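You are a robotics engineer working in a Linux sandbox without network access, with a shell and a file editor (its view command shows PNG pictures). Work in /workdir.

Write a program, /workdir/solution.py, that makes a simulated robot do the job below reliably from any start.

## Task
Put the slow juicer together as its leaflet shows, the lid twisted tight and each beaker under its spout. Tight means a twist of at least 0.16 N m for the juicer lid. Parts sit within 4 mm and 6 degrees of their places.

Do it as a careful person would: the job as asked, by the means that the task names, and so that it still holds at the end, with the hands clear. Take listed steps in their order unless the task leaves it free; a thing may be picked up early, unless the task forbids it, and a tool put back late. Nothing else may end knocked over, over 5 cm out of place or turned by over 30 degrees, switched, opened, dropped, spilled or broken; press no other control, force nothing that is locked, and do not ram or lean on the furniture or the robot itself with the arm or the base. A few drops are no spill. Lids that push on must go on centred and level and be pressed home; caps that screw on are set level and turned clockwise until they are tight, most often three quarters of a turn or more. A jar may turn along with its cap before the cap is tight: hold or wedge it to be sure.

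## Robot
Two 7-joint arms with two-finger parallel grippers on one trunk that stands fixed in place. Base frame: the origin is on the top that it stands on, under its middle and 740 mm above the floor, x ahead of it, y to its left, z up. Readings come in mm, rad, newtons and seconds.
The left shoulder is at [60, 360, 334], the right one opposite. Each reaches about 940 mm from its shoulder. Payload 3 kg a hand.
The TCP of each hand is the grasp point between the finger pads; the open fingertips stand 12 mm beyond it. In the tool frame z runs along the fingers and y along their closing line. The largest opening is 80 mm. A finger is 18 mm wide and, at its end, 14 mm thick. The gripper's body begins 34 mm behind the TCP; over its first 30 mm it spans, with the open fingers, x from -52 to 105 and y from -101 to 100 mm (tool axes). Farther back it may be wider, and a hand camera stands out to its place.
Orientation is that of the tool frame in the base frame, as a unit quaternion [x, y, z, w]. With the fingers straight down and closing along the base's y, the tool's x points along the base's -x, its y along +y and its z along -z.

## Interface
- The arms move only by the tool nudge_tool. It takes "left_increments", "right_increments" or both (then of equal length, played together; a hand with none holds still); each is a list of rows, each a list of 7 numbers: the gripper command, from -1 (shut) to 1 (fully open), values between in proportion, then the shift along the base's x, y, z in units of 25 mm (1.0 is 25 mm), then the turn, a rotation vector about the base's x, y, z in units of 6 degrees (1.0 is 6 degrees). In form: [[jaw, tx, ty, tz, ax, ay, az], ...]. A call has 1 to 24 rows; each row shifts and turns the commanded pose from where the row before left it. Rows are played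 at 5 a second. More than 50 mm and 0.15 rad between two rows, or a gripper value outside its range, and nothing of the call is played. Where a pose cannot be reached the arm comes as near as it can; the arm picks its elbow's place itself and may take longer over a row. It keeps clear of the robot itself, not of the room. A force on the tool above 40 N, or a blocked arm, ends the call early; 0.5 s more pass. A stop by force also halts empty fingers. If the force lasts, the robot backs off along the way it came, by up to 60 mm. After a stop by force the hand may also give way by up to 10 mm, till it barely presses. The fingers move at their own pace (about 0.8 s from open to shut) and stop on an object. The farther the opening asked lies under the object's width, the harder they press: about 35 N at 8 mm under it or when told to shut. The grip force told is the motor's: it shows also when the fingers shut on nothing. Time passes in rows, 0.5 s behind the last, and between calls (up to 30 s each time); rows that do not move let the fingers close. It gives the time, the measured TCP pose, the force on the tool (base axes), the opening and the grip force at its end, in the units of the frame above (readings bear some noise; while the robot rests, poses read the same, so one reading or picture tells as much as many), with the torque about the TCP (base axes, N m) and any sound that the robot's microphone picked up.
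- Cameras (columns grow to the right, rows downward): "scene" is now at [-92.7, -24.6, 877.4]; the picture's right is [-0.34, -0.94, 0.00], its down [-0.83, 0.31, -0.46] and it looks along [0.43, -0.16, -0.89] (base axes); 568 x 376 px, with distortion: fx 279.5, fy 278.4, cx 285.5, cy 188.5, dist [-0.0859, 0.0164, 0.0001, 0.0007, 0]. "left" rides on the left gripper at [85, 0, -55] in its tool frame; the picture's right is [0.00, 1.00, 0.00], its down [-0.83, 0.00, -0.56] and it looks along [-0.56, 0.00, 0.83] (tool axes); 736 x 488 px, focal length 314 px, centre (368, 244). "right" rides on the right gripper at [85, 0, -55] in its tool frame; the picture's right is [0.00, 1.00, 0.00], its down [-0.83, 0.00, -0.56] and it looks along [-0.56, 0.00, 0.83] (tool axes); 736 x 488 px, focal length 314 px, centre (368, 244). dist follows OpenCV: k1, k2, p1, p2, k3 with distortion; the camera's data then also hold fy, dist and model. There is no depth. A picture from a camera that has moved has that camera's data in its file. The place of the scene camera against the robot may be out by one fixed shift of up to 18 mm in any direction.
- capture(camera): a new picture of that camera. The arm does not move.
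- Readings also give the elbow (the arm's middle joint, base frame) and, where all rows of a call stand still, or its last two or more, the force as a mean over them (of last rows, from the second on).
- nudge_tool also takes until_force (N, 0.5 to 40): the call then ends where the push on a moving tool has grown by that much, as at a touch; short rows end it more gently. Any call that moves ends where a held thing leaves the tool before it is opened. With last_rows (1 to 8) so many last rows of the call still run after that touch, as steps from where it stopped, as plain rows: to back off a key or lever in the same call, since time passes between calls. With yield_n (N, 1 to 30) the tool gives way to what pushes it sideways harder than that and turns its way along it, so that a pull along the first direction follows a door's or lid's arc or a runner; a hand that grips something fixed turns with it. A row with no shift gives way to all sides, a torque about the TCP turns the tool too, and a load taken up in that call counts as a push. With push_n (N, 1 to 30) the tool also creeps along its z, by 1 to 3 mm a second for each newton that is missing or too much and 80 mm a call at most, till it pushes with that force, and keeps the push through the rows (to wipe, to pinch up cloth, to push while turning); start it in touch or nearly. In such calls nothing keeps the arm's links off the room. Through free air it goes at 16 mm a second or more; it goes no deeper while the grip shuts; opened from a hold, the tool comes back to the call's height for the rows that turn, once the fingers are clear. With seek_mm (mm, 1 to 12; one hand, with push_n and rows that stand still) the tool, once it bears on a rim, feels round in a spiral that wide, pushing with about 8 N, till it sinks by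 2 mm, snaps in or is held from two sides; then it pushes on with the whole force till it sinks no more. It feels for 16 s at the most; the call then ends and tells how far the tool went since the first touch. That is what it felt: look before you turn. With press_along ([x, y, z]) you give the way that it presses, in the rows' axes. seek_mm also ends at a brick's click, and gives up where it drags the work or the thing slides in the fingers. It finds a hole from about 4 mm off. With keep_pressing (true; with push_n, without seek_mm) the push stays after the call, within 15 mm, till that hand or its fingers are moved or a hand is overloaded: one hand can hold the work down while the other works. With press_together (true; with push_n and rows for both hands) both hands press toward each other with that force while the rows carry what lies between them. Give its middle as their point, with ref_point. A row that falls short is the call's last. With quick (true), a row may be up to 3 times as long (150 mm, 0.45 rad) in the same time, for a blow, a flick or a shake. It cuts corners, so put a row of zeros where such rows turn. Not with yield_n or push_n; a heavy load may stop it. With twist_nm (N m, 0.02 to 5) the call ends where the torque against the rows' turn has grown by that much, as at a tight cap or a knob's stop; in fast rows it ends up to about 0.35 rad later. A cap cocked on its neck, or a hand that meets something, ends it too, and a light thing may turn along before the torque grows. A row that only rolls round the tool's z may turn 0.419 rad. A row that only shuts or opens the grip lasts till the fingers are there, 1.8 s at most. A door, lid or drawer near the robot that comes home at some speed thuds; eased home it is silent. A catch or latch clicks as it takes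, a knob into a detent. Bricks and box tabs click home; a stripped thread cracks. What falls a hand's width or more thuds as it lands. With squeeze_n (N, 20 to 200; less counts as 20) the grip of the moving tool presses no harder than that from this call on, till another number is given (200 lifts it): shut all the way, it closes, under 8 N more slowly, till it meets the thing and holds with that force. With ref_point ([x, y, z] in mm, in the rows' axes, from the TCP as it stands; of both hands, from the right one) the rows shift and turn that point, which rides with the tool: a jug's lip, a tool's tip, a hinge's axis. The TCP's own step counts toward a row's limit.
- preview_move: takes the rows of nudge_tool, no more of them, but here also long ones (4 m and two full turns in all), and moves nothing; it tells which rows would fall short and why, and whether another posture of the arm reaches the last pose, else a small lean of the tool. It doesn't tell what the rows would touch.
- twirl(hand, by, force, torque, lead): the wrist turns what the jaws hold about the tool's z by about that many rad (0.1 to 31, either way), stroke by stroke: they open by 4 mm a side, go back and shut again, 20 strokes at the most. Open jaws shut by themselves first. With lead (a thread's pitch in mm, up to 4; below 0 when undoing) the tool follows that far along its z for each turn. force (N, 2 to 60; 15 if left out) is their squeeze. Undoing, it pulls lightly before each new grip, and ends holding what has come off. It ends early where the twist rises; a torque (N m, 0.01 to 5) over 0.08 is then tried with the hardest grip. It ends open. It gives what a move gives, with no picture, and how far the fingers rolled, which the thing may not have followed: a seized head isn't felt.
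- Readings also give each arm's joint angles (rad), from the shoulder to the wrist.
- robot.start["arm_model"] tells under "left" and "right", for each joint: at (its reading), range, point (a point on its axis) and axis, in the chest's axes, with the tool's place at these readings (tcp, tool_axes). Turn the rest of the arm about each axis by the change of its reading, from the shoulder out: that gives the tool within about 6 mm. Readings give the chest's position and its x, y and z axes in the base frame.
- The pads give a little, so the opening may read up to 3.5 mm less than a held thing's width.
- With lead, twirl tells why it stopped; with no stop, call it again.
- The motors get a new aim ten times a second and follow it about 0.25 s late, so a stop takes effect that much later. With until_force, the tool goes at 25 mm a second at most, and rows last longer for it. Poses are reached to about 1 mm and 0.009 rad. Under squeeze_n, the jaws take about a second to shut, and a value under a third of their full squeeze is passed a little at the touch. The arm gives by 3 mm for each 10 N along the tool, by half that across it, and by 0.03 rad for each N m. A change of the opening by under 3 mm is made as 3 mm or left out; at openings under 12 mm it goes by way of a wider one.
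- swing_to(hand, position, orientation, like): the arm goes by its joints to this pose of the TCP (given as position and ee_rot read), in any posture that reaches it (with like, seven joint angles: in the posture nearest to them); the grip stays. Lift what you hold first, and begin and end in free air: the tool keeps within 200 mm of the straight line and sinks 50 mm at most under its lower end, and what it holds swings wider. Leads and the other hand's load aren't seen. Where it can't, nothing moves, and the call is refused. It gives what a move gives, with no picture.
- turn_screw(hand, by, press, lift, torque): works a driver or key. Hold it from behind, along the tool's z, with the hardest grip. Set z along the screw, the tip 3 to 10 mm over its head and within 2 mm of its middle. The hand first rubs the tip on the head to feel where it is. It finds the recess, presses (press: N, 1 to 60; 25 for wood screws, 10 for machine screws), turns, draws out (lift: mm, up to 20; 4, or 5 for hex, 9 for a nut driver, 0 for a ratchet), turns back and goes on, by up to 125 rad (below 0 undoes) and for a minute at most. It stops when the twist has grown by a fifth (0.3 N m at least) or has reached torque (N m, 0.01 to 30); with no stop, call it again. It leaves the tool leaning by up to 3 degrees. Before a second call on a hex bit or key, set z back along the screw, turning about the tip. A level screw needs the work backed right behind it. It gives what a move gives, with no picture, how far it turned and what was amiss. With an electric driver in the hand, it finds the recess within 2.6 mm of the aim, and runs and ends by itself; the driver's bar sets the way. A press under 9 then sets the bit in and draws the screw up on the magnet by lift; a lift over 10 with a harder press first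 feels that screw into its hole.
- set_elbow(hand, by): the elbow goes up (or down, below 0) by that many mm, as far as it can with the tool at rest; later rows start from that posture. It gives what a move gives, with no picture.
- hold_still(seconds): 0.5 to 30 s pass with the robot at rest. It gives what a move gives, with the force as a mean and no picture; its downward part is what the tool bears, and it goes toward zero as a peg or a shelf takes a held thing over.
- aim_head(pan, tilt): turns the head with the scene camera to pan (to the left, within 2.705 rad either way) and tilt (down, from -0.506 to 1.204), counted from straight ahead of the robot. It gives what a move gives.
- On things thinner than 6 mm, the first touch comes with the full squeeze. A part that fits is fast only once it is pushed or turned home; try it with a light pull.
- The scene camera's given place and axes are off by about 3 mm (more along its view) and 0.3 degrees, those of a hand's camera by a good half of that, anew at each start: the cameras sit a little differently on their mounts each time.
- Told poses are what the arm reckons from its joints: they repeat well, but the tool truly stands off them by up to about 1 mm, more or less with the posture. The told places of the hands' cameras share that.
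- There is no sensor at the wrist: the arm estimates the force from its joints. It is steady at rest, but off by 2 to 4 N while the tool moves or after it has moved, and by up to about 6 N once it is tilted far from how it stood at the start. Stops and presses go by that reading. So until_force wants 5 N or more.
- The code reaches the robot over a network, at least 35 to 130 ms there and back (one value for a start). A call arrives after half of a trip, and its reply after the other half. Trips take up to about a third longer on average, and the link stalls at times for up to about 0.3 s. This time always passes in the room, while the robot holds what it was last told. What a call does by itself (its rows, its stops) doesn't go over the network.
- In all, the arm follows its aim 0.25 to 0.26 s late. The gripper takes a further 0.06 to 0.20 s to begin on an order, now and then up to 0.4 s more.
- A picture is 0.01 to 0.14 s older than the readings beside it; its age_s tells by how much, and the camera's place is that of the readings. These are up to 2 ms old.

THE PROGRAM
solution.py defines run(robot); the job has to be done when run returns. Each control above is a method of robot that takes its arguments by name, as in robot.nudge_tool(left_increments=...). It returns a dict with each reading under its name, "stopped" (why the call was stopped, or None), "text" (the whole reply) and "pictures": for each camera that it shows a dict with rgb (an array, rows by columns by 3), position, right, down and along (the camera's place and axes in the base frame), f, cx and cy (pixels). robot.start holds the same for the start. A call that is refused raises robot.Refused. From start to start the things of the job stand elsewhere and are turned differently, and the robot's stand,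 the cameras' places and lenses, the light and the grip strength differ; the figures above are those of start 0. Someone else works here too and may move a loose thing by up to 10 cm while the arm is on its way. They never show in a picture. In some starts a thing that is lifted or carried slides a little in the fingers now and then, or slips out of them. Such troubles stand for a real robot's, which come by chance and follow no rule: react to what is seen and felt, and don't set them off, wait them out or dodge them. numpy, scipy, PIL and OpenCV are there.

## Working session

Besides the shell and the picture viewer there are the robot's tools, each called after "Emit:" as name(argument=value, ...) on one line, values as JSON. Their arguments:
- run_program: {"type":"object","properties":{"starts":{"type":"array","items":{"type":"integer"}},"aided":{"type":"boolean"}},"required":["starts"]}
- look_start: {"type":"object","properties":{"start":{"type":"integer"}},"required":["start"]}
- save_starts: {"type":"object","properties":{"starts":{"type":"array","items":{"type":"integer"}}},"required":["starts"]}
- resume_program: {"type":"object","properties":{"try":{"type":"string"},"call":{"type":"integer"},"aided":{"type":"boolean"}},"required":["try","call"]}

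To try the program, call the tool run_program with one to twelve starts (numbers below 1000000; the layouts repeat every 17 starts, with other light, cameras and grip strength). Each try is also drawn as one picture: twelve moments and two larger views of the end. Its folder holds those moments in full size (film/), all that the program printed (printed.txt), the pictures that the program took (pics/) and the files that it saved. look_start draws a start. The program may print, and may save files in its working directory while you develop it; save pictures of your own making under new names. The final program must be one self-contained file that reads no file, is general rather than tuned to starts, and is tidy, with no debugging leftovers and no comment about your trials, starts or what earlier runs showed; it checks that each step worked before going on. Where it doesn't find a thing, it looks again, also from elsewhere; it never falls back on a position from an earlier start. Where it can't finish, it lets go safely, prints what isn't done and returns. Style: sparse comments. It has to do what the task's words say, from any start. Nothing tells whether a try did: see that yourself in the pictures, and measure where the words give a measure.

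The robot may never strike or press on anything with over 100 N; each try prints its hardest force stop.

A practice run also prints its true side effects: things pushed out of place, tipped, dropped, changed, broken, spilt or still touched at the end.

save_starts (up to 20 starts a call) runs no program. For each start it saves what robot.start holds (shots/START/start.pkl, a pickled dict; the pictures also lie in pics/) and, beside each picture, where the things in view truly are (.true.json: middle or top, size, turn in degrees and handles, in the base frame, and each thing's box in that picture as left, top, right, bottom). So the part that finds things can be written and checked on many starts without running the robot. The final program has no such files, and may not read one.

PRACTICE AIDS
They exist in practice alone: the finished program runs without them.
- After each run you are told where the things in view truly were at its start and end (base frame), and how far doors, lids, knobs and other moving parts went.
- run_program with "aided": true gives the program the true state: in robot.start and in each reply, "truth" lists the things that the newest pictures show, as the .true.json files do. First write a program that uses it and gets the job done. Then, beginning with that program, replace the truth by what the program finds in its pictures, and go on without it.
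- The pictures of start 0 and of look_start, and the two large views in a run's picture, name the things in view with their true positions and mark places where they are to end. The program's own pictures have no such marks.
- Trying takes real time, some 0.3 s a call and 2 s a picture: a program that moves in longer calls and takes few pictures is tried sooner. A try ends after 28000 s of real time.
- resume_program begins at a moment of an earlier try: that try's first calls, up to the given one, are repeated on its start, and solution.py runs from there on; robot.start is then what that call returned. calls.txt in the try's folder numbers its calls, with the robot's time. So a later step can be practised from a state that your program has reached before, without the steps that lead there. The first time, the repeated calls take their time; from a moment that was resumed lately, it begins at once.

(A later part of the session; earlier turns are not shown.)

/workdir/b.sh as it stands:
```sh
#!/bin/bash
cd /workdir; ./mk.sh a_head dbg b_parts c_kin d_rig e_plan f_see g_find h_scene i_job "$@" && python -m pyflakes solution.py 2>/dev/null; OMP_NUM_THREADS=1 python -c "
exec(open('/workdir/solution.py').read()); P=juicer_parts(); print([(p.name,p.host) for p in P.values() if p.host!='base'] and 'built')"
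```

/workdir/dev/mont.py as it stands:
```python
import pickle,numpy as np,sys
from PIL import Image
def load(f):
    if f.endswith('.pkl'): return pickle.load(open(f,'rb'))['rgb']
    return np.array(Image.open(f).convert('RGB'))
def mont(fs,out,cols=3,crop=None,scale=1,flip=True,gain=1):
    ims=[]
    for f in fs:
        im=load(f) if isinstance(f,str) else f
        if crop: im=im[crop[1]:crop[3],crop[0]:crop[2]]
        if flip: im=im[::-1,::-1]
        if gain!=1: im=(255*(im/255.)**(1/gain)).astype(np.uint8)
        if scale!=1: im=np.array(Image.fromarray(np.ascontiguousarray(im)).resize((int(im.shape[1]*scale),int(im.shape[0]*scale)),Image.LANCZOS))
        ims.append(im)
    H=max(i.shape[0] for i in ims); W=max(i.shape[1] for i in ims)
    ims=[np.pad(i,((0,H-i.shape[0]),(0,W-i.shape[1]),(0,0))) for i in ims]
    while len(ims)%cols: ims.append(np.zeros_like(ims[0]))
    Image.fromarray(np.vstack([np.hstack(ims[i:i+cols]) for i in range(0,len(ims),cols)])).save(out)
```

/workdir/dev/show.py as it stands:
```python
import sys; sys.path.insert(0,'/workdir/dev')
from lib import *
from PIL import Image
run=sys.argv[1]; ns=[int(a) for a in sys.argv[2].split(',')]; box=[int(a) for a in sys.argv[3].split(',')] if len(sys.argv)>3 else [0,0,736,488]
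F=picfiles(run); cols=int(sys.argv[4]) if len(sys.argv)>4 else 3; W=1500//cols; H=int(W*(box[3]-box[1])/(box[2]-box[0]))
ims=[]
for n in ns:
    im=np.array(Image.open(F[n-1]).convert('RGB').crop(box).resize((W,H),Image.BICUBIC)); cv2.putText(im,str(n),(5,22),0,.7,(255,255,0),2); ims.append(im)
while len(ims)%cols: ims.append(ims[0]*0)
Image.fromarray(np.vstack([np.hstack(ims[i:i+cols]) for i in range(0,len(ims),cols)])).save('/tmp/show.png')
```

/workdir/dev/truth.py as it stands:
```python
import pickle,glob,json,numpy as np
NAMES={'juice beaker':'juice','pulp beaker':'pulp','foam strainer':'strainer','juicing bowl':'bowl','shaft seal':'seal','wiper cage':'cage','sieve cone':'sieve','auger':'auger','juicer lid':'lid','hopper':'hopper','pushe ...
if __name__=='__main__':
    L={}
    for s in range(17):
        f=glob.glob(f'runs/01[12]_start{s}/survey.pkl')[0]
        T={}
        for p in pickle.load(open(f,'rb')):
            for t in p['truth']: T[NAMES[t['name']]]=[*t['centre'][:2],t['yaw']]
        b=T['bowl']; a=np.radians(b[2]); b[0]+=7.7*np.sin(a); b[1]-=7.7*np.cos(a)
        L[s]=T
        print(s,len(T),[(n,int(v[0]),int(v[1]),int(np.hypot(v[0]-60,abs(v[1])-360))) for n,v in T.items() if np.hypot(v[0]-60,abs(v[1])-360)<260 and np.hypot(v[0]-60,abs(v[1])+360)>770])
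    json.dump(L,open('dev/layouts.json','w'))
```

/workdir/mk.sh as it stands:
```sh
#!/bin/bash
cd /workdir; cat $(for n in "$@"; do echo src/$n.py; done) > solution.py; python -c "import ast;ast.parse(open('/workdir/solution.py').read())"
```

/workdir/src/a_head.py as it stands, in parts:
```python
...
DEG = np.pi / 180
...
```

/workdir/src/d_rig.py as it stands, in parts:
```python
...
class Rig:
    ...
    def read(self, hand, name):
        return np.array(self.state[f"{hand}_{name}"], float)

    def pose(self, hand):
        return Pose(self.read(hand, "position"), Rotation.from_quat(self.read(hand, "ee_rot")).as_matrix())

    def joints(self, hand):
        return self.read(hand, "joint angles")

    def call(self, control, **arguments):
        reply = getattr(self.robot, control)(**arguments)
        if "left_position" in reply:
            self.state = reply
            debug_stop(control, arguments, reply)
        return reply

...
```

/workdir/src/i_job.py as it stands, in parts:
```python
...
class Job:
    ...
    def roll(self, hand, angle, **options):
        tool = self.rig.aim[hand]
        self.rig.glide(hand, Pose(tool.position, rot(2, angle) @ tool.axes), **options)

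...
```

Emit:
run_program(starts=[6,7,3,8,11,12,13,14,15,16], aided=true)

```text
start 6: the program ran to its end; ended at 708 s after 496 calls; force stops 0; side effects: none; picture: runs/039_start6/film.png
truly, at the start (base frame, mm): juicer base middle [373.0, -220.0, 67.0], turned 6.0 degrees; juice beaker middle [437.0, 345.0, 38.0], turned -5.0 degrees; foam strainer middle [307.0, 211.0, 12.0], turned -123.0 degrees; pulp beaker middle [282.0, 328.0, 40.0], turned 109.0 degrees; shaft seal middle [96.0, 233.0, 5.0], turned 3.0 degrees; wiper cage middle [238.0, 43.0, 29.0], turned -75.0 degrees; sieve cone middle [300.0, -443.0, 35.0], turned 22.0 degrees; juicing bowl middle [444.0, 82.0, 25.0], turned -95.0 degrees; hopper middle [417.0, -587.0, 18.0], turned 150.0 degrees; juicer lid middle [503.0, -446.0, 46.0], turned -1.0 degrees; juicer leaflet middle [636.0, 85.0, 133.0], turned -90.0 degrees
truly, at the end (base frame, mm): juicer base middle [373.0, -220.0, 67.0], turned 6.0 degrees; juice beaker middle [476.0, -209.0, 45.0], turned -119.0 degrees; foam strainer middle [475.0, -208.0, 79.0], turned -101.0 degrees; pulp beaker middle [272.0, -231.0, 47.0], turned 145.0 degrees; shaft seal middle [373.0, -219.0, 109.0], turned -4.0 degrees; wiper cage middle [373.0, -218.0, 133.0], turned -174.0 degrees; pusher middle [373.0, -220.0, 231.0], turned 172.0 degrees; sieve cone middle [373.0, -218.0, 139.0], turned -32.0 degrees; auger middle [373.0, -220.0, 151.0], turned -174.0 degrees; juicing bowl middle [371.0, -212.0, 125.0], turned 5.0 degrees; hopper middle [373.0, -220.0, 234.0], turned -158.0 degrees; juicer lid middle [372.0, -220.0, 186.0], turned -10.0 degrees
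the juicer is assembled

start 7: the program ran to its end; ended at 702 s after 489 calls; force stops 0; side effects: none; picture: runs/039_start7/film.png
truly, at the start (base frame, mm): juicer base middle [351.0, -156.0, 67.0], turned -92.0 degrees; juice beaker middle [465.0, 317.0, 38.0], turned 160.0 degrees; foam strainer middle [212.0, 38.0, 12.0], turned 175.0 degrees; pulp beaker middle [312.0, 317.0, 40.0], turned 153.0 degrees; shaft seal middle [208.0, -79.0, 5.0], turned 8.0 degrees; wiper cage middle [135.0, 160.0, 29.0], turned -1.0 degrees; pusher middle [145.0, -255.0, 41.0], turned -129.0 degrees; auger middle [365.0, -459.0, 37.0], turned -130.0 degrees; juicing bowl middle [416.0, 129.0, 25.0], turned 3.0 degrees; hopper middle [444.0, -562.0, 18.0], turned -99.0 degrees; juicer lid middle [539.0, -276.0, 46.0], turned 102.0 degrees; juicer leaflet middle [636.0, 85.0, 133.0], turned -90.0 degrees
truly, at the end (base frame, mm): juicer base middle [351.0, -156.0, 67.0], turned -92.0 degrees; juice beaker middle [347.0, -258.0, 45.0], turned -99.0 degrees; foam strainer middle [346.0, -258.0, 79.0], turned 6.0 degrees; pulp beaker middle [354.0, -55.0, 47.0], turned -105.0 degrees; shaft seal middle [350.0, -156.0, 109.0], turned -55.0 degrees; wiper cage middle [350.0, -156.0, 133.0], turned -92.0 degrees; pusher middle [351.0, -155.0, 231.0], turned -41.0 degrees; sieve cone middle [349.0, -156.0, 139.0], turned -7.0 degrees; auger middle [351.0, -156.0, 151.0], turned -93.0 degrees; juicing bowl middle [358.0, -156.0, 125.0], turned -93.0 degrees; hopper middle [350.0, -155.0, 234.0], turned -39.0 degrees; juicer lid middle [350.0, -155.0, 186.0], turned 24.0 degrees
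sieve: it has been moved
sieve: it has been moved
the juicer is assembled

start 3: the program ran to its end; ended at 743 s after 504 calls; force stops 0; side effects: none; picture: runs/039_start3/film.png
truly, at the start (base frame, mm): juicer base middle [220.0, -98.0, 67.0], turned 175.0 degrees; juice beaker middle [133.0, 184.0, 38.0], turned -74.0 degrees; foam strainer middle [221.0, 432.0, 12.0], turned 141.0 degrees; pulp beaker middle [352.0, 330.0, 40.0], turned 91.0 degrees; shaft seal middle [182.0, 73.0, 5.0], turned 82.0 degrees; wiper cage middle [287.0, 230.0, 29.0], turned -90.0 degrees; pusher middle [384.0, -299.0, 41.0], turned -43.0 degrees; sieve cone middle [491.0, -486.0, 35.0], turned 59.0 degrees; auger middle [195.0, -393.0, 37.0], turned -59.0 degrees; juicing bowl middle [437.0, 167.0, 25.0], turned -87.0 degrees; hopper middle [314.0, -484.0, 18.0], turned 147.0 degrees; juicer lid middle [566.0, -187.0, 46.0], turned -130.0 degrees; juicer leaflet middle [629.0, 173.0, 133.0], turned -91.0 degrees
truly, at the end (base frame, mm): juicer base middle [220.0, -98.0, 67.0], turned 175.0 degrees; juice beaker middle [118.0, -90.0, 45.0], turned -50.0 degrees; foam strainer middle [119.0, -89.0, 79.0], turned 165.0 degrees; pulp beaker middle [321.0, -108.0, 47.0], turned -170.0 degrees; wiper cage middle [221.0, -100.0, 133.0], turned 176.0 degrees; pusher middle [221.0, -98.0, 231.0], turned -79.0 degrees; sieve cone middle [221.0, -99.0, 139.0], turned -6.0 degrees; auger middle [220.0, -98.0, 151.0], turned -59.0 degrees; juicing bowl middle [220.0, -107.0, 125.0], turned 173.0 degrees; hopper middle [221.0, -99.0, 234.0], turned -115.0 degrees; juicer lid middle [221.0, -99.0, 186.0], turned -151.0 degrees
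the juicer is assembled

start 8: the program ran to its end; ended at 647 s after 466 calls; force stops 0; side effects: none; picture: runs/039_start8/film.png
truly, at the start (base frame, mm): juicer base middle [372.0, -85.0, 67.0], turned -90.0 degrees; juice beaker middle [378.0, 430.0, 38.0], turned -124.0 degrees; foam strainer middle [225.0, 379.0, 12.0], turned 19.0 degrees; pulp beaker middle [477.0, 399.0, 40.0], turned 5.0 degrees; shaft seal middle [295.0, 119.0, 5.0], turned -79.0 degrees; wiper cage middle [169.0, 231.0, 29.0], turned -32.0 degrees; pusher middle [198.0, -272.0, 41.0], turned -98.0 degrees; sieve cone middle [172.0, -59.0, 35.0], turned -123.0 degrees; auger middle [259.0, -431.0, 37.0], turned -180.0 degrees; juicing bowl middle [421.0, 196.0, 25.0], turned -87.0 degrees; hopper middle [501.0, -437.0, 18.0], turned -21.0 degrees; juicer lid middle [565.0, -260.0, 46.0], turned -151.0 degrees; juicer leaflet middle [636.0, 185.0, 133.0], turned -90.0 degrees
truly, at the end (base frame, mm): juicer base middle [372.0, -85.0, 67.0], turned -90.0 degrees; juice beaker middle [373.0, -187.0, 45.0], turned -34.0 degrees; foam strainer middle [372.0, -187.0, 79.0], turned -56.0 degrees; pulp beaker middle [372.0, 16.0, 47.0], turned -84.0 degrees; shaft seal middle [371.0, -85.0, 109.0], turned -167.0 degrees; wiper cage middle [371.0, -85.0, 133.0], turned -91.0 degrees; pusher middle [372.0, -85.0, 231.0], turned 7.0 degrees; sieve cone middle [372.0, -84.0, 139.0], turned -93.0 degrees; auger middle [372.0, -85.0, 151.0], turned 28.0 degrees; juicing bowl middle [380.0, -84.0, 125.0], turned -92.0 degrees; hopper middle [372.0, -84.0, 234.0], turned 74.0 degrees; juicer lid middle [372.0, -84.0, 186.0], turned 87.0 degrees
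the juicer is assembled

start 11: the program ran to its end; ended at 358 s after 217 calls; force stops 0; side effects: none; picture: runs/039_start11/film.png
truly, at the start (base frame, mm): juicer base middle [269.0, -146.0, 67.0], turned 173.0 degrees; juice beaker middle [318.0, 35.0, 38.0], turned -176.0 degrees; foam strainer middle [296.0, 242.0, 12.0], turned 62.0 degrees; pulp beaker middle [372.0, 353.0, 40.0], turned 58.0 degrees; shaft seal middle [99.0, 243.0, 5.0], turned -14.0 degrees; wiper cage middle [156.0, 62.0, 29.0], turned 57.0 degrees; pusher middle [384.0, -555.0, 41.0], turned -22.0 degrees; sieve cone middle [235.0, -340.0, 35.0], turned 108.0 degrees; auger middle [277.0, -498.0, 37.0], turned -153.0 degrees; juicing bowl middle [440.0, 90.0, 25.0], turned -90.0 degrees; hopper middle [368.0, -696.0, 18.0], turned 172.0 degrees; juicer lid middle [585.0, -401.0, 46.0], turned 68.0 degrees; juicer leaflet middle [630.0, 10.0, 133.0], turned -89.0 degrees
truly, at the end (base frame, mm): juicer base middle [269.0, -146.0, 67.0], turned 173.0 degrees; juice beaker middle [168.0, -133.0, 45.0], turned -32.0 degrees; foam strainer middle [168.0, -133.0, 79.0], turned 85.0 degrees; pulp beaker middle [370.0, -157.0, 47.0], turned 67.0 degrees; shaft seal middle [390.0, 15.0, 5.0], turned 25.0 degrees; wiper cage middle [156.0, 62.0, 29.0], turned 57.0 degrees; pusher middle [384.0, -555.0, 41.0], turned -22.0 degrees; sieve cone middle [235.0, -340.0, 35.0], turned 108.0 degrees; auger middle [277.0, -498.0, 37.0], turned -153.0 degrees; juicing bowl middle [269.0, -153.0, 125.0], turned 173.0 degrees; hopper middle [368.0, -696.0, 18.0], turned 172.0 degrees; juicer lid middle [585.0, -401.0, 46.0], turned 68.0 degrees
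seal: there is no place to put it down
seal: there is no place to put it down
seal: there is no place to put it down
seal: there is no place to put it down
seal: there is no place to put it down
seal: there is no place to put it down
seal: there is no place to put it down
seal: there is no place to put it down
seal: there is no place to put it down
seal: there is no place to put it down
seal: there is no place to put it down
seal: there is no place to put it down
stopped: the seal could not be put in its place
not in place: seal, cage, sieve, auger, lid, hopper, pusher

start 12: the program ran to its end; ended at 684 s after 476 calls; force stops 0; side effects: none; picture: runs/039_start12/film.png
truly, at the start (base frame, mm): juicer base middle [381.0, -190.0, 67.0], turned -97.0 degrees; juice beaker middle [429.0, 297.0, 38.0], turned -62.0 degrees; foam strainer middle [112.0, 210.0, 12.0], turned -1.0 degrees; pulp beaker middle [317.0, 355.0, 40.0], turned -62.0 degrees; shaft seal middle [217.0, -44.0, 5.0], turned 10.0 degrees; wiper cage middle [293.0, 119.0, 29.0], turned -88.0 degrees; pusher middle [256.0, -580.0, 41.0], turned 94.0 degrees; sieve cone middle [164.0, -213.0, 35.0], turned -53.0 degrees; auger middle [275.0, -476.0, 37.0], turned 105.0 degrees; juicing bowl middle [437.0, 113.0, 25.0], turned -92.0 degrees; hopper middle [551.0, -589.0, 18.0], turned 156.0 degrees; juicer lid middle [409.0, -439.0, 46.0], turned 162.0 degrees; juicer leaflet middle [626.0, 76.0, 133.0], turned -88.0 degrees
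truly, at the end (base frame, mm): juicer base middle [381.0, -190.0, 67.0], turned -97.0 degrees; juice beaker middle [368.0, -291.0, 45.0], turned 67.0 degrees; foam strainer middle [369.0, -291.0, 79.0], turned -37.0 degrees; pulp beaker middle [392.0, -90.0, 47.0], turned 21.0 degrees; shaft seal middle [381.0, -189.0, 109.0], turned 47.0 degrees; wiper cage middle [381.0, -189.0, 133.0], turned -98.0 degrees; pusher middle [382.0, -188.0, 231.0], turned -33.0 degrees; sieve cone middle [380.0, -188.0, 139.0], turned -20.0 degrees; auger middle [381.0, -190.0, 151.0], turned 142.0 degrees; juicing bowl middle [390.0, -190.0, 125.0], turned -98.0 degrees; hopper middle [381.0, -189.0, 234.0], turned -104.0 degrees; juicer lid middle [382.0, -189.0, 186.0], turned 94.0 degrees
the juicer is assembled

start 13: the program ran to its end; ended at 690 s after 490 calls; force stops 0; side effects: none; picture: runs/039_start13/film.png
truly, at the start (base frame, mm): juicer base middle [321.0, -223.0, 67.0], turned -2.0 degrees; juice beaker middle [313.0, 26.0, 38.0], turned -117.0 degrees; foam strainer middle [173.0, 229.0, 12.0], turned -22.0 degrees; pulp beaker middle [244.0, 341.0, 40.0], turned 13.0 degrees; shaft seal middle [296.0, 181.0, 5.0], turned 177.0 degrees; wiper cage middle [147.0, -41.0, 29.0], turned 148.0 degrees; sieve cone middle [201.0, -391.0, 35.0], turned 143.0 degrees; juicing bowl middle [440.0, 90.0, 25.0], turned -90.0 degrees; hopper middle [466.0, -634.0, 18.0], turned 135.0 degrees; juicer lid middle [518.0, -436.0, 46.0], turned 59.0 degrees; juicer leaflet middle [627.0, 99.0, 133.0], turned -89.0 degrees
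truly, at the end (base frame, mm): juicer base middle [321.0, -223.0, 67.0], turned -2.0 degrees; juice beaker middle [423.0, -226.0, 45.0], turned -89.0 degrees; foam strainer middle [423.0, -225.0, 79.0], turned 22.0 degrees; pulp beaker middle [219.0, -220.0, 47.0], turned 99.0 degrees; shaft seal middle [321.0, -224.0, 109.0], turned 73.0 degrees; wiper cage middle [320.0, -226.0, 133.0], turned 180.0 degrees; pusher middle [320.0, -224.0, 231.0], turned -177.0 degrees; sieve cone middle [321.0, -224.0, 139.0], turned 127.0 degrees; auger middle [321.0, -223.0, 151.0], turned 178.0 degrees; juicing bowl middle [320.0, -216.0, 125.0], turned -3.0 degrees; hopper middle [320.0, -223.0, 234.0], turned -108.0 degrees; juicer lid middle [320.0, -224.0, 186.0], turned -19.0 degrees
the juicer is assembled

start 14: the program ran to its end; ended at 593 s after 448 calls; force stops 0; side effects: none; picture: runs/039_start14/film.png
truly, at the start (base frame, mm): juicer base middle [366.0, 23.0, 67.0], turned -89.0 degrees; juice beaker middle [374.0, 451.0, 38.0], turned 155.0 degrees; foam strainer middle [154.0, 236.0, 12.0], turned 22.0 degrees; pulp beaker middle [264.0, 487.0, 40.0], turned -5.0 degrees; shaft seal middle [224.0, -84.0, 5.0], turned 47.0 degrees; wiper cage middle [304.0, 313.0, 29.0], turned 88.0 degrees; pusher middle [465.0, -421.0, 41.0], turned 24.0 degrees; sieve cone middle [168.0, 57.0, 35.0], turned 47.0 degrees; auger middle [189.0, -217.0, 37.0], turned -130.0 degrees; juicing bowl middle [440.0, 290.0, 25.0], turned -90.0 degrees; hopper middle [277.0, -419.0, 18.0], turned -72.0 degrees; juicer lid middle [475.0, -246.0, 46.0], turned 77.0 degrees; juicer leaflet middle [628.0, 278.0, 133.0], turned -89.0 degrees
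truly, at the end (base frame, mm): juicer base middle [366.0, 23.0, 67.0], turned -89.0 degrees; juice beaker middle [368.0, -79.0, 45.0], turned -144.0 degrees; foam strainer middle [368.0, -80.0, 79.0], turned -23.0 degrees; pulp beaker middle [364.0, 127.0, 47.0], turned 41.0 degrees; wiper cage middle [367.0, 23.0, 133.0], turned -90.0 degrees; pusher middle [367.0, 24.0, 231.0], turned 25.0 degrees; sieve cone middle [367.0, 24.0, 139.0], turned -73.0 degrees; auger middle [366.0, 24.0, 151.0], turned -26.0 degrees; juicing bowl middle [375.0, 24.0, 125.0], turned -90.0 degrees; hopper middle [367.0, 25.0, 234.0], turned 17.0 degrees; juicer lid middle [367.0, 24.0, 186.0], turned 31.0 degrees
the juicer is assembled

start 15: the program ran to its end; ended at 665 s after 460 calls; force stops 0; side effects: none; picture: runs/039_start15/film.png
truly, at the start (base frame, mm): juicer base middle [411.0, -170.0, 67.0], turned -100.0 degrees; juice beaker middle [451.0, 267.0, 38.0], turned -1.0 degrees; foam strainer middle [166.0, 102.0, 12.0], turned -179.0 degrees; pulp beaker middle [349.0, 260.0, 40.0], turned 122.0 degrees; shaft seal middle [130.0, -53.0, 5.0], turned -174.0 degrees; wiper cage middle [142.0, 203.0, 29.0], turned 87.0 degrees; pusher middle [394.0, -682.0, 41.0], turned 1.0 degrees; sieve cone middle [290.0, -447.0, 35.0], turned -163.0 degrees; auger middle [139.0, -158.0, 37.0], turned -73.0 degrees; juicing bowl middle [401.0, 99.0, 25.0], turned -92.0 degrees; hopper middle [606.0, -520.0, 18.0], turned 73.0 degrees; juicer lid middle [466.0, -467.0, 46.0], turned -180.0 degrees; juicer leaflet middle [636.0, 85.0, 133.0], turned -90.0 degrees
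truly, at the end (base frame, mm): juicer base middle [411.0, -170.0, 67.0], turned -100.0 degrees; juice beaker middle [395.0, -272.0, 45.0], turned 95.0 degrees; foam strainer middle [395.0, -271.0, 79.0], turned 170.0 degrees; pulp beaker middle [429.0, -71.0, 47.0], turned -114.0 degrees; shaft seal middle [412.0, -171.0, 109.0], turned -82.0 degrees; wiper cage middle [413.0, -171.0, 133.0], turned 79.0 degrees; pusher middle [413.0, -169.0, 231.0], turned 156.0 degrees; sieve cone middle [412.0, -170.0, 139.0], turned 141.0 degrees; auger middle [412.0, -171.0, 151.0], turned -100.0 degrees; juicing bowl middle [420.0, -171.0, 125.0], turned -101.0 degrees; hopper middle [413.0, -169.0, 234.0], turned 108.0 degrees; juicer lid middle [412.0, -169.0, 186.0], turned -176.0 degrees
cage: it has been moved
the juicer is assembled

start 16: the program ran to its end; ended at 1343 s after 1052 calls; force stops 0; side effects: none; picture: runs/039_start16/film.png
truly, at the start (base frame, mm): juicer base middle [423.0, -76.0, 67.0], turned -94.0 degrees; juice beaker middle [255.0, 364.0, 38.0], turned 57.0 degrees; foam strainer middle [70.0, 227.0, 12.0], turned 15.0 degrees; pulp beaker middle [388.0, 442.0, 40.0], turned -26.0 degrees; shaft seal middle [185.0, -112.0, 5.0], turned 10.0 degrees; wiper cage middle [190.0, 156.0, 29.0], turned -106.0 degrees; pusher middle [208.0, -308.0, 41.0], turned 22.0 degrees; sieve cone middle [179.0, -9.0, 35.0], turned -169.0 degrees; auger middle [320.0, -308.0, 37.0], turned 156.0 degrees; juicing bowl middle [407.0, 217.0, 25.0], turned -93.0 degrees; juicer lid middle [467.0, -374.0, 46.0], turned 17.0 degrees; juicer leaflet middle [636.0, 185.0, 133.0], turned -90.0 degrees
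truly, at the end (base frame, mm): juicer base middle [423.0, -76.0, 67.0], turned -94.0 degrees; juice beaker middle [416.0, -178.0, 45.0], turned -66.0 degrees; foam strainer middle [416.0, -178.0, 79.0], turned -63.0 degrees; pulp beaker middle [428.0, 26.0, 47.0], turned -106.0 degrees; wiper cage middle [422.0, -74.0, 133.0], turned -94.0 degrees; pusher middle [268.0, -4.0, 41.0], turned 36.0 degrees; sieve cone middle [421.0, -75.0, 139.0], turned 158.0 degrees; auger middle [423.0, -76.0, 151.0], turned 146.0 degrees; juicing bowl middle [429.0, -76.0, 125.0], turned -93.0 degrees; hopper middle [421.0, -76.0, 237.0], turned 24.0 degrees; juicer lid middle [421.0, -76.0, 189.0], turned 134.0 degrees
pusher: it does not go into its seat
pusher: it does not sit right
pusher: it does not go into its seat
pusher: it does not go into its seat
pusher: it does not go into its seat
pusher: it does not go into its seat
stopped: the pusher could not be put in its place
not in place: pusher
```

```bash
cd /workdir && cut -c1-170 runs/039_start16/debug.txt | sed -n '/PLAN cage/,$p' | grep -v "stands\|spot " | head -120
```

```text
PLAN cage right 0 0.0 1.0 [  0.   0. 140.] None 357.7
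closed inside 70.5 69.5
  62 hold cage err [ 0.3 -0.4 -0.8] yaw 0.13 0.68 [ 0.2  0.4 -1.1]
  63 hold cage err [-0.1 -0.2 -0.4] yaw -0.34 0.65 [-0.1  0.2  0.3]
  63 stays base err [0.3 0.2 0. ] yaw 0.6 0.39 0.33 True
  64 hold cage err [ 0.2 -0.8 -0.1] yaw -0.35 0.64 [0.1 0.4 0.1]
  64 stays base err [0.1 0.2 0. ] yaw 0.55 0.4 0.45 True
lowered cage [ 0.5  0.3 -0.4] [-1.9 -1.5  5.8] False
  65 stays base err [-0. -0.  0.] yaw 0.49 0.44 0.37 True
  65 seated cage err [-0.5 -1.5  0. ] yaw -0.48 0.63
PLACE cage [ 0.4  0.5 -0. ] 0.0 0.04 False ('truly', array([-1.1,  0.9,  0. ]), 1.0)
PLAN sieve left 0 0.0 0.79 [  0.   0. 140.] None 400.1
closed inside 53.5 52.9
  69 hold sieve err [1.  0.3 0.4] 0.66 [-0.1  0.5  0. ]
  70 hold sieve err [1.  0.4 0.2] 0.67 [-0.6 -0.3 -0.2]
  70 stays base err [0.1 0.2 0. ] yaw 0.46 0.5 0.45 True
  71 hold sieve err [0.2 0.4 0.4] 0.64 [0.  0.3 0.1]
  71 stays base err [0.2 0.3 0. ] yaw 0.38 0.48 0.3 True
lowered sieve [ 0.2  0.3 -0.1] [ 0.3  0.1 -0.7] True
  72 stays base err [0.3 0.4 0. ] yaw 0.34 0.48 0.38 True
  72 seated sieve err [1.2 0.7 0. ] 0.55
PLACE sieve [-0.3  0.9 -0. ] 0.0 0.0 False ('truly', array([0., 0., 0.]), -108.0)
PLAN auger left 0 0.0 1.17 [  0.   0. 140.] None 442.9
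closed across 23.4 23.4
  76 hold auger err [0.9 1.1 0.3] 0.42 [ 0.3 -0.4  0.2]
  77 hold auger err [0.1 0.4 0.2] 0.45 [ 0.4  0.2 -0.3]
  77 stays base err [0.3 0.4 0. ] yaw 0.35 0.51 0.15 True
  78 hold auger err [0.2 1.5 0.1] 0.42 [-0.2  0.  -0. ]
  78 stays base err [0.2 0.3 0. ] yaw 0.32 0.51 0.18 True
lowered auger [ 0.4  0.5 13.4] [-0.7  0.1  2.5] True
lowered auger [ 0.4  0.1 13.6] [-1.4  1.4  1.9] True
lowered auger [ 0.2 -0.1 12.8] [-1.2  3.6  0.7] True
lowered auger [ 0.5  0.1 -0.1] [-1.7  1.7  0.7] True
lowered auger [ 0.1 -0.3  0. ] [1.  1.1 0.3] True
lowered auger [-0.  -0.2 -0.1] [-1.  -0.6 -1.1] True
lowered auger [ 0.8 -0.1 -0.2] [-0.6 -0.4 -0.2] True
  79 stays base err [0.3 0.3 0. ] yaw 0.32 0.47 0.13 True
  79 seated auger err [0.9 1.2 0. ] 0.61
PLACE auger [-0.9  0.6  0. ] 0.0 0.0 False ('truly', array([0., 0., 0.]), -120.0)
PLAN lid right 0 0.0 0.34 [  0.   0. 140.] None 506.5
closed across 42.6 42.8
  83 hold lid err [-0.1 -0.1 -0.2] 0.53 [ 0.7  0.2 -0.3]
  84 hold lid err [-0.3 -0.5 -0.1] 0.45 [-0.3 -0.4  0.2]
  84 stays base err [0.2 0.  0. ] yaw 0.28 0.53 0.69 True
  85 hold lid err [-0.1 -0.7 -0. ] 0.48 [-0.4 -0.2  0.2]
  85 stays base err [ 0.1 -0.3  0. ] yaw 0.21 0.54 0.59 True
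lowered lid [ 0.  -0.1  9.8] [-1.3 -0.3  0.1] True
lowered lid [-1.3  0.4  9.5] [-0.9  0.8  1.5] True
lowered lid [ 0.7 -1.3  3.5] [-1.1 -0.5  1.5] True
twist 20.0 0.45 2.95 [-0.9  0.6  4.6] [425.2 -77.3 220.5]
twist 28.0 0.49 2.85 [-2.3 -1.   4.4] [425.  -77.7 220.4]
  86 stays base err [ 0.1 -0.4  0. ] yaw 0.18 0.55 0.25 True
  86 seated lid err [-0.6 -0.3 -0.4] 0.62
PLACE lid [0.9 0.4 2.6] 0.18 0.0 True ('truly', array([0.9, 1.1, 3. ]), -132.0)
PLAN hopper right 0 0.0 5.07 [127.8 -23.7 140. ] None 556.7
closed inside 8.8 7.9
  90 hold hopper err [-0.5  0.2 -0.6] 0.62 [-0.3 -0.3 -0.5]
  91 hold hopper err [-0.7 -0.5  0.2] 0.6 [-1.  -0.5 -0.1]
  91 stays base err [ 0.1 -0.4  0. ] yaw 0.06 0.55 0.14 True
  92 hold hopper err [ 0.1 -0.8 -0.1] 0.58 [-0.4  0.1 -0.7]
  92 stays base err [-0.1 -0.6  0. ] yaw 0.07 0.54 0.52 True
lowered hopper [-0.1 -0.   8.1] [-1.5  0.2  1.5] True
  93 stays base err [ 0.1 -0.6  0. ] yaw 0.05 0.6 0.36 True
  93 seated hopper err [ 0.  -1.2 -0.6] 0.71
PLACE hopper [0.5 1.  2.4] 0.06 0.0 True ('truly', array([-0.1,  1. ,  3. ]), 123.0)
PLAN pusher left 0 -15.0 2.28 [  0.   0. 140.] None 610.5
closed across 29.2 29.5
  97 hold pusher err [ 0.6 -0.6 -0.1] tilt 1 lean 1.67 0.61 [-1.4 -0.6 -0.1]
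  98 hold pusher err [0.2 0.9 0.8] tilt 1 0.62 [0.3 0.4 0.2]
  98 stays base err [ 0.4 -0.1  0. ] yaw -0.0 0.66 1.19 True
  99 hold pusher err [0.2 1.  0.4] tilt 1 0.62 [-0.1 -0.1 -0. ]
  99 stays base err [0.6 0.2 0. ] yaw -0.07 0.7 0.76 True
lowered pusher [ 0.6 -0.6  3.4] [-1.2  1.6  0.7] True
lowered pusher [-0.3  1.2  3. ] [-1.7  0.8 -0.5] True
lowered pusher [ 0.9 -0.9  4.2] [-0.4  1.4  0.4] True
lowered pusher [1.8 0.9 3.4] [-0.7 -0.3  1.1] True
lowered pusher [-1.2 -1.1  3.6] [ 0.5  2.1 -0.4] True
  100 hold pusher err [0.4 0.6 0.1] tilt 2 0.61 [-0.3  0.1 -0. ]
  100 stays base err [0.2 0.1 0. ] yaw 0.04 0.44 0.74 True
  101 hold pusher err [0.6 0.7 0.6] tilt 2 0.61 [0.5 0.3 0. ]
  101 stays base err [-0.   0.2  0. ] yaw 0.2 0.5 0.53 True
lowered pusher [ 0.1 -0.4  3.5] [-0.8  2.   0.8] True
lowered pusher [-1.2  1.3  3.1] [1.3 0.6 0.9] True
lowered pusher [ 1.1 -1.3  3.8] [-2.4  3.2 -0.4] True
lowered pusher [1.8 0.6 3.5] [-0.4  0.2  0.3] True
lowered pusher [-0.9 -1.   3.5] [1.5 4.1 0.9] True
  102 hold pusher err [ 0.2  1.4 -0. ] tilt 1 0.62 [ 0.1 -0.1 -0.2]
  102 stays base err [-0.3  0.2  0. ] yaw 0.37 0.47 0.57 True
  103 hold pusher err [0.1 1.4 0.4] tilt 1 0.61 [-0.4 -0.1  0.3]
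  103 stays base err [-0.5  0.2  0. ] yaw 0.5 0.46 0.43 True
lowered pusher [ 0.2 -0.1  3.5] [ 0.   1.4 -0.2] True
lowered pusher [-1.   0.8  3.1] [-0.6 -0.3  0.8] True
lowered pusher [ 0.9 -1.1  3.4] [0.9 1.5 2.1] True
lowered pusher [1.4 0.7 3.4] [ 0.3  1.1 -0.5] True
lowered pusher [-1.2 -1.5  3.7] [1.1 2.8 0.6] True
TROUBLE pusher it does not go into its seat
  104 hold pusher err [-0.2  0.8  0.7] 0.62 [ 0.2 -0.   0.1]
lowered pusher [ 0.6 -0.4  0.4] [-1.2 -2.  -0.2] True
PLAN pusher left 0 0.0 0.68 [  0.   0. 140.] None 746.6
closed across 29.2 29.5
  108 hold pusher err [1.  0.3 0.4] 0.61 [ 1.   0.2 -0.1]
  109 hold pusher err [-0.1  0.9  0.5] 0.57 [ 0.7  0.5 -0.1]
  109 stays base err [-0.6  0.3  0. ] yaw 0.56 0.58 0.08 True
  110 hold pusher err [0.3 1.2 0. ] 0.58 [-0.3 -0.2 -0.9]
  110 stays base err [-0.5  0.2  0. ] yaw 0.57 0.57 0.12 True
lowered pusher [ 0.1 -0.6  1.9] [0.2 0.  0.3] True
  111 stays base err [-0.6  0.2  0. ] yaw 0.57 0.57 0.17 True
  111 seated pusher err [0.6 0.4 0.2] lean 0.53 0.71
PLACE pusher [1.7 0.3 3.2] 0.53 0.0 True ('truly', array([ 2.1, -0.9,  3. ]), 8.0)
TROUBLE pusher it does not sit right
PLAN pusher right 0 0.0 0.33 [ 0.   0.  96.2] [270.  -4.   0.] 783.7
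  112 seated pusher err [-0.  -1.3  0.2] 0.69
  113 seated pusher err [-0.2 -1.9  0.2] 0.61
closed across 29.2 29.5
  115 hold pusher err [-0.1 -1.4 -0.1] 0.57 [ 0.3  1.1 -1.1]
  116 hold pusher err [ 0.2 -0.3 -0.2] 0.61 [-0.8 -0.5  0.3]
lowered pusher [ 1.1 -0.7 -0.2] [-0.3 -0.8  3. ] True
PLAN pusher left 0 0.0 0.68 [  0.   0. 140.] None 826.7
closed across 29.2 29.5
  120 hold pusher err [ 0.5  0.8 -0.2] tilt 1 0.54 [-0.2  0.7 -0.1]
```

```bash
cd /workdir && cut -c1-200 runs/039_start11/debug.txt | sed -n '/PLAN seal/,$p' | head -20; grep -h "STOP\|SLIP\|inspect\|hardly\|False$" runs/039_*/debug.txt | cut -c1-200 | sort | uniq -c | sort -rn | head -40
```

```text
PLAN seal right 1 -30.0 4.74 [  0.   0. 140.] [390.  16.   0.] 279.2
  47 spot seal err [ 0.4  2.3 -0.5] 0.93
  48 spot seal err [ 0.2  2.3 -0.5] 0.89
  49 stands seal err [-0.9  2.  -0.5] 0.77
closed across 7 9.0
  50 hold seal err [-0.4  2.   0.7] tilt 20 lean 8.2 0.18 [ 3.4 -0.5 -0.7]
  50 hold seal err [-0.4  2.   0.7] tilt 20 lean 8.2 0.18 [ 3.4 -0.5 -0.7]
  51 hold seal err [-0.5  1.6 -0. ] tilt 20 lean 8.56 0.22 [ 3.1  1.  -1.6]
  51 hold seal err [ 1.7  1.1 -0.3] tilt 20 lean 20.89 0.62 [ 5.2  0.5 -2. ]
lowered seal [ 0.3 -0.4 17.4] [ 2.5  0.9 -1.9] True
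TROUBLE seal there is no place to put it down
TROUBLE seal there is no place to put it down
TROUBLE seal there is no place to put it down
TROUBLE seal there is no place to put it down
TROUBLE seal there is no place to put it down
TROUBLE seal there is no place to put it down
TROUBLE seal there is no place to put it down
TROUBLE seal there is no place to put it down
TROUBLE seal there is no place to put it down
TROUBLE seal there is no place to put it down
     17 base hardly shows
      8 inspect []
      1 lowered strainer [-0.2 -0.1 -0.7] [0.6 1.9 3.1] False
      1 lowered sieve [ 0.4 -0.4 -0.3] [1.1 1.1 3.9] False
      1 lowered sieve [ 0.4  0.1 -0.5] [-1.   1.5  3.8] False
      1 lowered sieve [ 0.  -0.1 -0.3] [0.9 1.7 4.6] False
      1 lowered pusher [-0.3 -0.8 -1.3] [-0.1 -0.2  4. ] False
      1 lowered pusher [ 1.   0.2 -1.4] [-2.1 -0.2  1.9] False
      1 lowered pusher [ 0.4  0.6 -0.9] [0.4 1.8 2.1] False
      1 lowered pusher [ 0.2 -0.2 -0.9] [-0.1  1.7  2. ] False
      1 lowered pusher [ 0.2 -0.1 -0.7] [0.2 1.3 2.4] False
      1 lowered juice [-0.  -1.  -0.3] [-0.8  0.2  5.3] False
      1 lowered juice [ 1.2  0.1 -0.4] [ 0.9 -0.1  3.7] False
      1 lowered cage [ 0.5  0.3 -0.4] [-1.9 -1.5  5.8] False
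      1 lowered cage [ 0.1 -0.4 -1. ] [ 0.2 -1.3  5.7] False
      1 lowered bowl [-0.2 -0.  -1. ] [ 1.2 -0.3  3.8] False
      1 lowered bowl [-0.  -0.2 -0.8] [0.7 1.4 1.8] False
      1 lowered bowl [ 0.7 -0.2 -0.5] [1.4 2.6 2.5] False
      1 lowered bowl [ 0.5 -0.  -0.8] [-1.7  1.3  4.7] False
      1 lowered bowl [ 0.4 -0.3 -0.7] [ 1.  -1.1  2.3] False
      1 lowered auger [-0.1  0.  -0.2] [1.  3.2 3. ] False
      1 inspect ['pulp']
```

```bash
cd /workdir && for r in runs/039_*; do echo "$r $(grep 'PLACE bowl' $r/debug.txt | cut -c1-110)"; grep "^lowered lid" $r/debug.txt | cut -c1-60; grep "^twist" $r/debug.txt | awk '{printf "%d:%s/%s ", $2,$3,$4} END{print ""}'; grep 'PLACE lid' $r/debug.txt | cut -c1-110; done; python dev/show.py 039_start16 84,85,86 100,0,636,488 3; grep -n "capture" runs/039_start16/calls.txt | sed -n '85,86p'
```

```text
runs/039_start11 PLACE bowl [-0.1 -0.8 -0. ] 0.0 -0.01 False ('truly', array([-0.9, -0.8,  0. ]), 0.0)

runs/039_start12 PLACE bowl [-0.5  0.4 -0. ] 0.0 -0.05 False ('truly', array([0.2, 0.4, 0. ]), 1.0)
lowered lid [ 0.5 -0.1  3.2] [-0.8 -0.5  1.6] True
20:0.07/2.71 40:0.11/2.31 60:0.01/1.7 68:0.09/1.6 76:-0.02/1.4 84:0.0/1.2 92:0.09/1.2 100:0.1/1.0 108:0.07/0.9 116:0.13/0.7 124:0.04/0.41 132:0.14/0.4 140:0.1/0.0 148:0.09/-0.09 156:0.09/0.4 164:0.05/0.1 172:0.21/-0.59 180:0.32/-0.69 188:0.84/-0.59 196:0.69/-1.09 
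PLACE lid [-1.6  0.3 -0. ] 0.0 0.0 True ('truly', array([-1.1,  0.9,  0. ]), -169.0)
runs/039_start13 PLACE bowl [-0.7 -0.  -0. ] 0.0 -0.23 False ('truly', array([-1.2, -0.7,  0. ]), 0.0)
lowered lid [0.7 0.  3.5] [-1.4 -0.1  2. ] True
20:0.01/3.01 40:-0.09/2.61 60:0.04/2.11 80:-0.03/1.81 88:-0.05/1.61 96:0.13/1.41 104:0.14/1.31 112:0.12/1.01 120:0.04/0.81 128:-0.01/0.61 136:-0.02/0.51 144:-0.02/-0.49 152:-0.1/-0.69 160:0.08/-0.79 168:0.22/-0.99 176:0.26/-1.19 184:0.14/-1.39 192:0.09/-1.79 200:0.54/-1.69 208:0.33/-1.99 216:0.16/-2.19 224:0.37/-2.49 232:0.4/-2.69 
PLACE lid [-1.  -0.9 -0. ] 0.0 0.0 True ('truly', array([-1., -1.,  0.]), -17.0)
runs/039_start14 PLACE bowl [-0.8 -0.1 -0. ] 0.0 -0.35 False ('truly', array([-0.9,  0.3,  0. ]), 0.0)
lowered lid [ 0.3 -0.4  3.2] [0.8 0.8 1.3] True
20:0.11/2.75 40:0.0/2.45 60:0.13/2.05 80:0.03/1.65 88:0.08/1.45 96:0.08/1.45 104:0.11/1.25 112:-0.05/1.15 120:0.03/1.05 128:0.03/0.95 136:-0.01/0.76 144:0.04/0.36 152:-0.05/0.45 160:0.11/0.25 168:0.25/0.15 176:0.32/0.05 184:0.6/0.06 192:0.57/0.36 
PLACE lid [-1.2  0.8 -0. ] 0.0 0.0 True ('truly', array([-1.,  1.,  0.]), 120.0)
runs/039_start15 PLACE bowl [ 0.1  0.4 -0. ] 0.0 0.19 False ('truly', array([1.4, 1.7, 0. ]), 0.0)
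lowered lid [-0.1 -0.4  2.7] [0.9 2.1 1.6] True
20:0.0/2.25 40:-0.09/1.56 48:-0.11/1.75 56:-0.19/1.55 64:-0.18/1.35 72:-0.13/1.15 80:-0.09/0.96 88:-0.05/0.85 96:0.03/0.66 104:-0.01/0.36 112:-0.03/0.16 120:0.02/0.06 128:-0.01/-0.15 136:-0.08/-0.15 144:0.01/-0.35 152:-0.02/-0.74 160:-0.02/-0.95 168:0.05/-0.84 176:0.13/-0.94 184:0.84/-1.25 192:0.67/-1.14 
PLACE lid [-1.5  0.5 -0. ] 0.0 0.0 True ('truly', array([-1.2,  0.8,  0. ]), -76.0)
runs/039_start16 PLACE bowl [-0.3  0.3 -0. ] 0.0 0.13 False ('truly', array([0.6, 0.4, 0. ]), 1.0)
lowered lid [ 0.  -0.1  9.8] [-1.3 -0.3  0.1] True
lowered lid [-1.3  0.4  9.5] [-0.9  0.8  1.5] True
lowered lid [ 0.7 -1.3  3.5] [-1.1 -0.5  1.5] True
20:0.45/2.95 28:0.49/2.85 
PLACE lid [0.9 0.4 2.6] 0.18 0.0 True ('truly', array([0.9, 1.1, 3. ]), -132.0)
runs/039_start3 PLACE bowl [-0.1 -0.8 -0. ] 0.0 0.15 False ('truly', array([0.3, 0.4, 0. ]), 0.0)
lowered lid [-0.  -0.6  3.4] [-2.3 -0.2  0.5] True
20:-0.07/3.03 40:-0.07/2.33 60:-0.14/1.93 68:-0.08/1.93 76:-0.07/1.73 84:-0.17/1.53 92:-0.17/1.03 100:-0.06/0.93 108:-0.12/0.73 116:-0.14/0.53 124:-0.11/0.43 132:-0.1/0.33 140:-0.25/0.13 148:-0.28/-0.07 156:-0.14/-0.37 164:0.03/-0.57 172:0.18/-0.67 180:0.2/-0.87 188:0.14/-0.97 196:0.72/-1.27 204:0.32/-1.87 
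PLACE lid [-1.7  0.2 -0. ] 0.0 0.0 True ('truly', array([-1. , -0.1,  0. ]), 34.0)
runs/039_start6 PLACE bowl [-0.5  0.4 -0. ] 0.0 -0.42 False ('truly', array([-0.2,  0.4,  0. ]), 0.0)
lowered lid [0.5 0.1 3.6] [ 0.1  1.  -0.3] True
20:-0.1/3.13 40:0.11/2.53 60:-0.01/2.13 80:0.03/1.73 88:0.03/1.53 96:0.11/1.33 104:-0.06/1.23 112:0.12/0.93 120:-0.04/0.73 128:-0.08/0.53 136:0.02/0.23 144:0.01/0.13 152:0.0/-0.07 160:0.19/-0.27 168:0.2/-0.37 176:0.31/-0.47 184:0.89/-0.67 192:0.7/-0.97 
PLACE lid [-1.4  0.7 -0. ] 0.0 0.0 True ('truly', array([-0.9,  1.1,  0. ]), -16.0)
runs/039_start7 PLACE bowl [ 0.2  0.4 -0. ] 0.0 -0.17 False ('truly', array([0.7, 0.3, 0. ]), 0.0)
lowered lid [ 0.  -0.8  9.3] [ 1.   0.7 -0.9] True
lowered lid [0.2 0.5 2.8] [ 0.6  0.9 -1.9] True
20:-0.15/2.53 40:-0.19/2.03 60:-0.14/1.53 68:-0.13/1.23 76:-0.2/1.03 84:-0.13/0.93 92:-0.26/0.73 100:-0.09/0.63 108:-0.09/0.43 116:-0.17/0.23 124:-0.21/0.13 132:-0.15/-0.17 140:-0.29/-0.17 148:-0.06/-0.27 156:0.04/-0.47 164:-0.01/-0.67 172:0.14/-0.97 180:0.1/-1.07 188:0.5/-1.07 196:0.43/-1.07 
PLACE lid [-1.2 -0.2 -0. ] 0.0 0.0 True ('truly', array([-1., -1.,  0.]), 116.0)
runs/039_start8 PLACE bowl [ 0.  -0.4 -0. ] 0.0 -0.47 False ('truly', array([1. , 0.3, 0. ]), 0.0)
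lowered lid [ 0.3 -0.6  3. ] [0.1 0.7 1.4] True
20:-0.08/2.53 40:-0.04/2.03 60:-0.06/1.53 68:-0.02/1.33 76:-0.02/1.13 84:-0.09/0.93 92:-0.05/0.83 100:0.1/0.63 108:0.18/0.53 116:-0.08/0.33 124:-0.04/0.03 132:0.06/-0.17 140:-0.11/-0.27 148:-0.05/-0.47 156:0.03/-0.47 164:0.14/-0.67 172:0.09/-0.77 180:0.2/-1.27 188:0.74/-1.37 196:0.65/-1.47 
PLACE lid [-0.7 -0.7 -0. ] 0.0 0.0 True ('truly', array([-1.,  0.,  0.]), 177.0)
384:384 534.8 s capture
404:404 555.9 s capture
```

View /tmp/show.png

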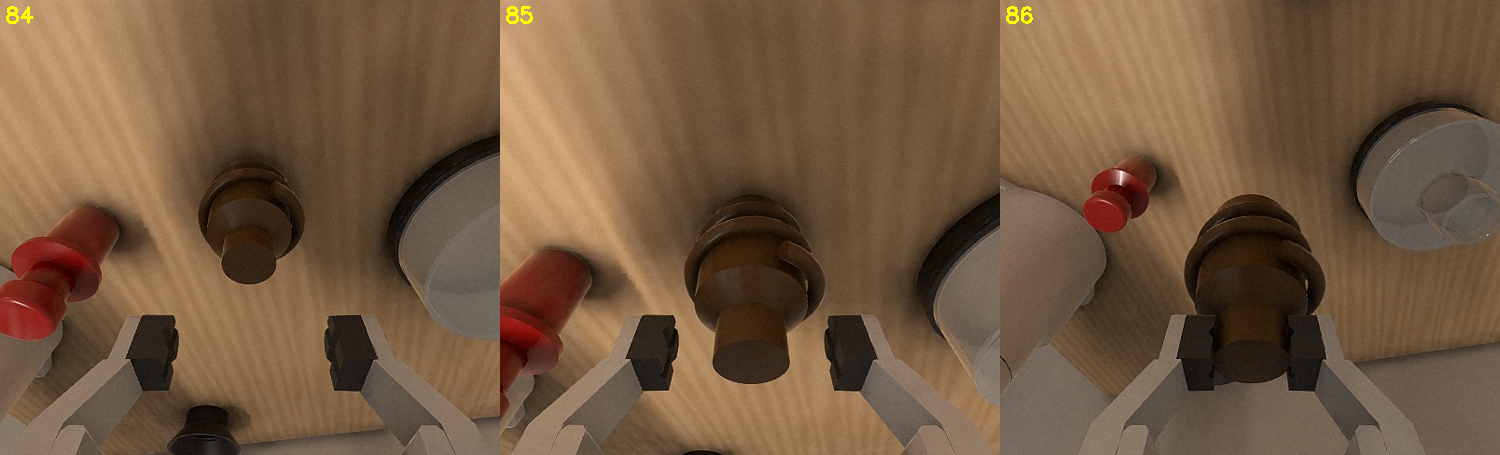

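```bash
cd /workdir && sed -n 384,404p runs/039_start16/calls.txt; sed -i 's/for f in sorted(glob.glob(f.\/workdir\/runs\/{run}\/pics\/\*.png.))/for f in sorted(glob.glob(f"\/workdir\/runs\/{run}\/pics\/*.png"),key=lambda f:int(os.path.basename(f).split("_")[0]))/' dev/lib.py; grep -n "def picfiles" -A1 dev/lib.py; cat > src/x_t.py <<'EOF'


def run(robot):
    job = Job(robot); rig = job.rig; hand = "right"
    rig.jaw[hand] = 0
    def show(tag):
        print(tag, rig.pose(hand).position, "F", rig.read(hand, "force"), "T", rig.read(hand, "torque").round(2).tolist(), "q", rig.joints(hand), {k: v for k, v in rig.state.items() if "sound" in k})
    show("start")
    rig.call("hold_still", seconds=0.5); show("still")
    for i in range(14):
        job.roll(hand, -(20 if i < 8 else 8) * DEG, turn_step=0.07, push_n=5, press_along=[0, 0, -1])
        show(i)
        if rig.read(hand, "torque")[2] > 1.0: break
    print(rig.state["text"])
EOF
./b.sh x_t
```

```text
384 534.8 s capture
385 535.9 s nudge_tool
386 536.6 s nudge_tool
387 537.4 s nudge_tool
388 541.0 s nudge_tool
389 541.8 s nudge_tool
390 542.6 s nudge_tool
391 543.4 s nudge_tool
392 544.1 s nudge_tool
393 545.3 s nudge_tool
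394 546.0 s nudge_tool
395 546.8 s nudge_tool
396 547.6 s nudge_tool
397 548.3 s nudge_tool
398 550.0 s nudge_tool
399 551.6 s nudge_tool
400 552.6 s nudge_tool
401 553.3 s nudge_tool
402 554.3 s nudge_tool
403 555.9 s nudge_tool
404 555.9 s capture
49:def picfiles(run):
50-    return [f for f in sorted(glob.glob(f"/workdir/runs/{run}/pics/*.png"),key=lambda f:int(os.path.basename(f).split("_")[0])) if not os.path.basename(f).startswith('000')]
built
```

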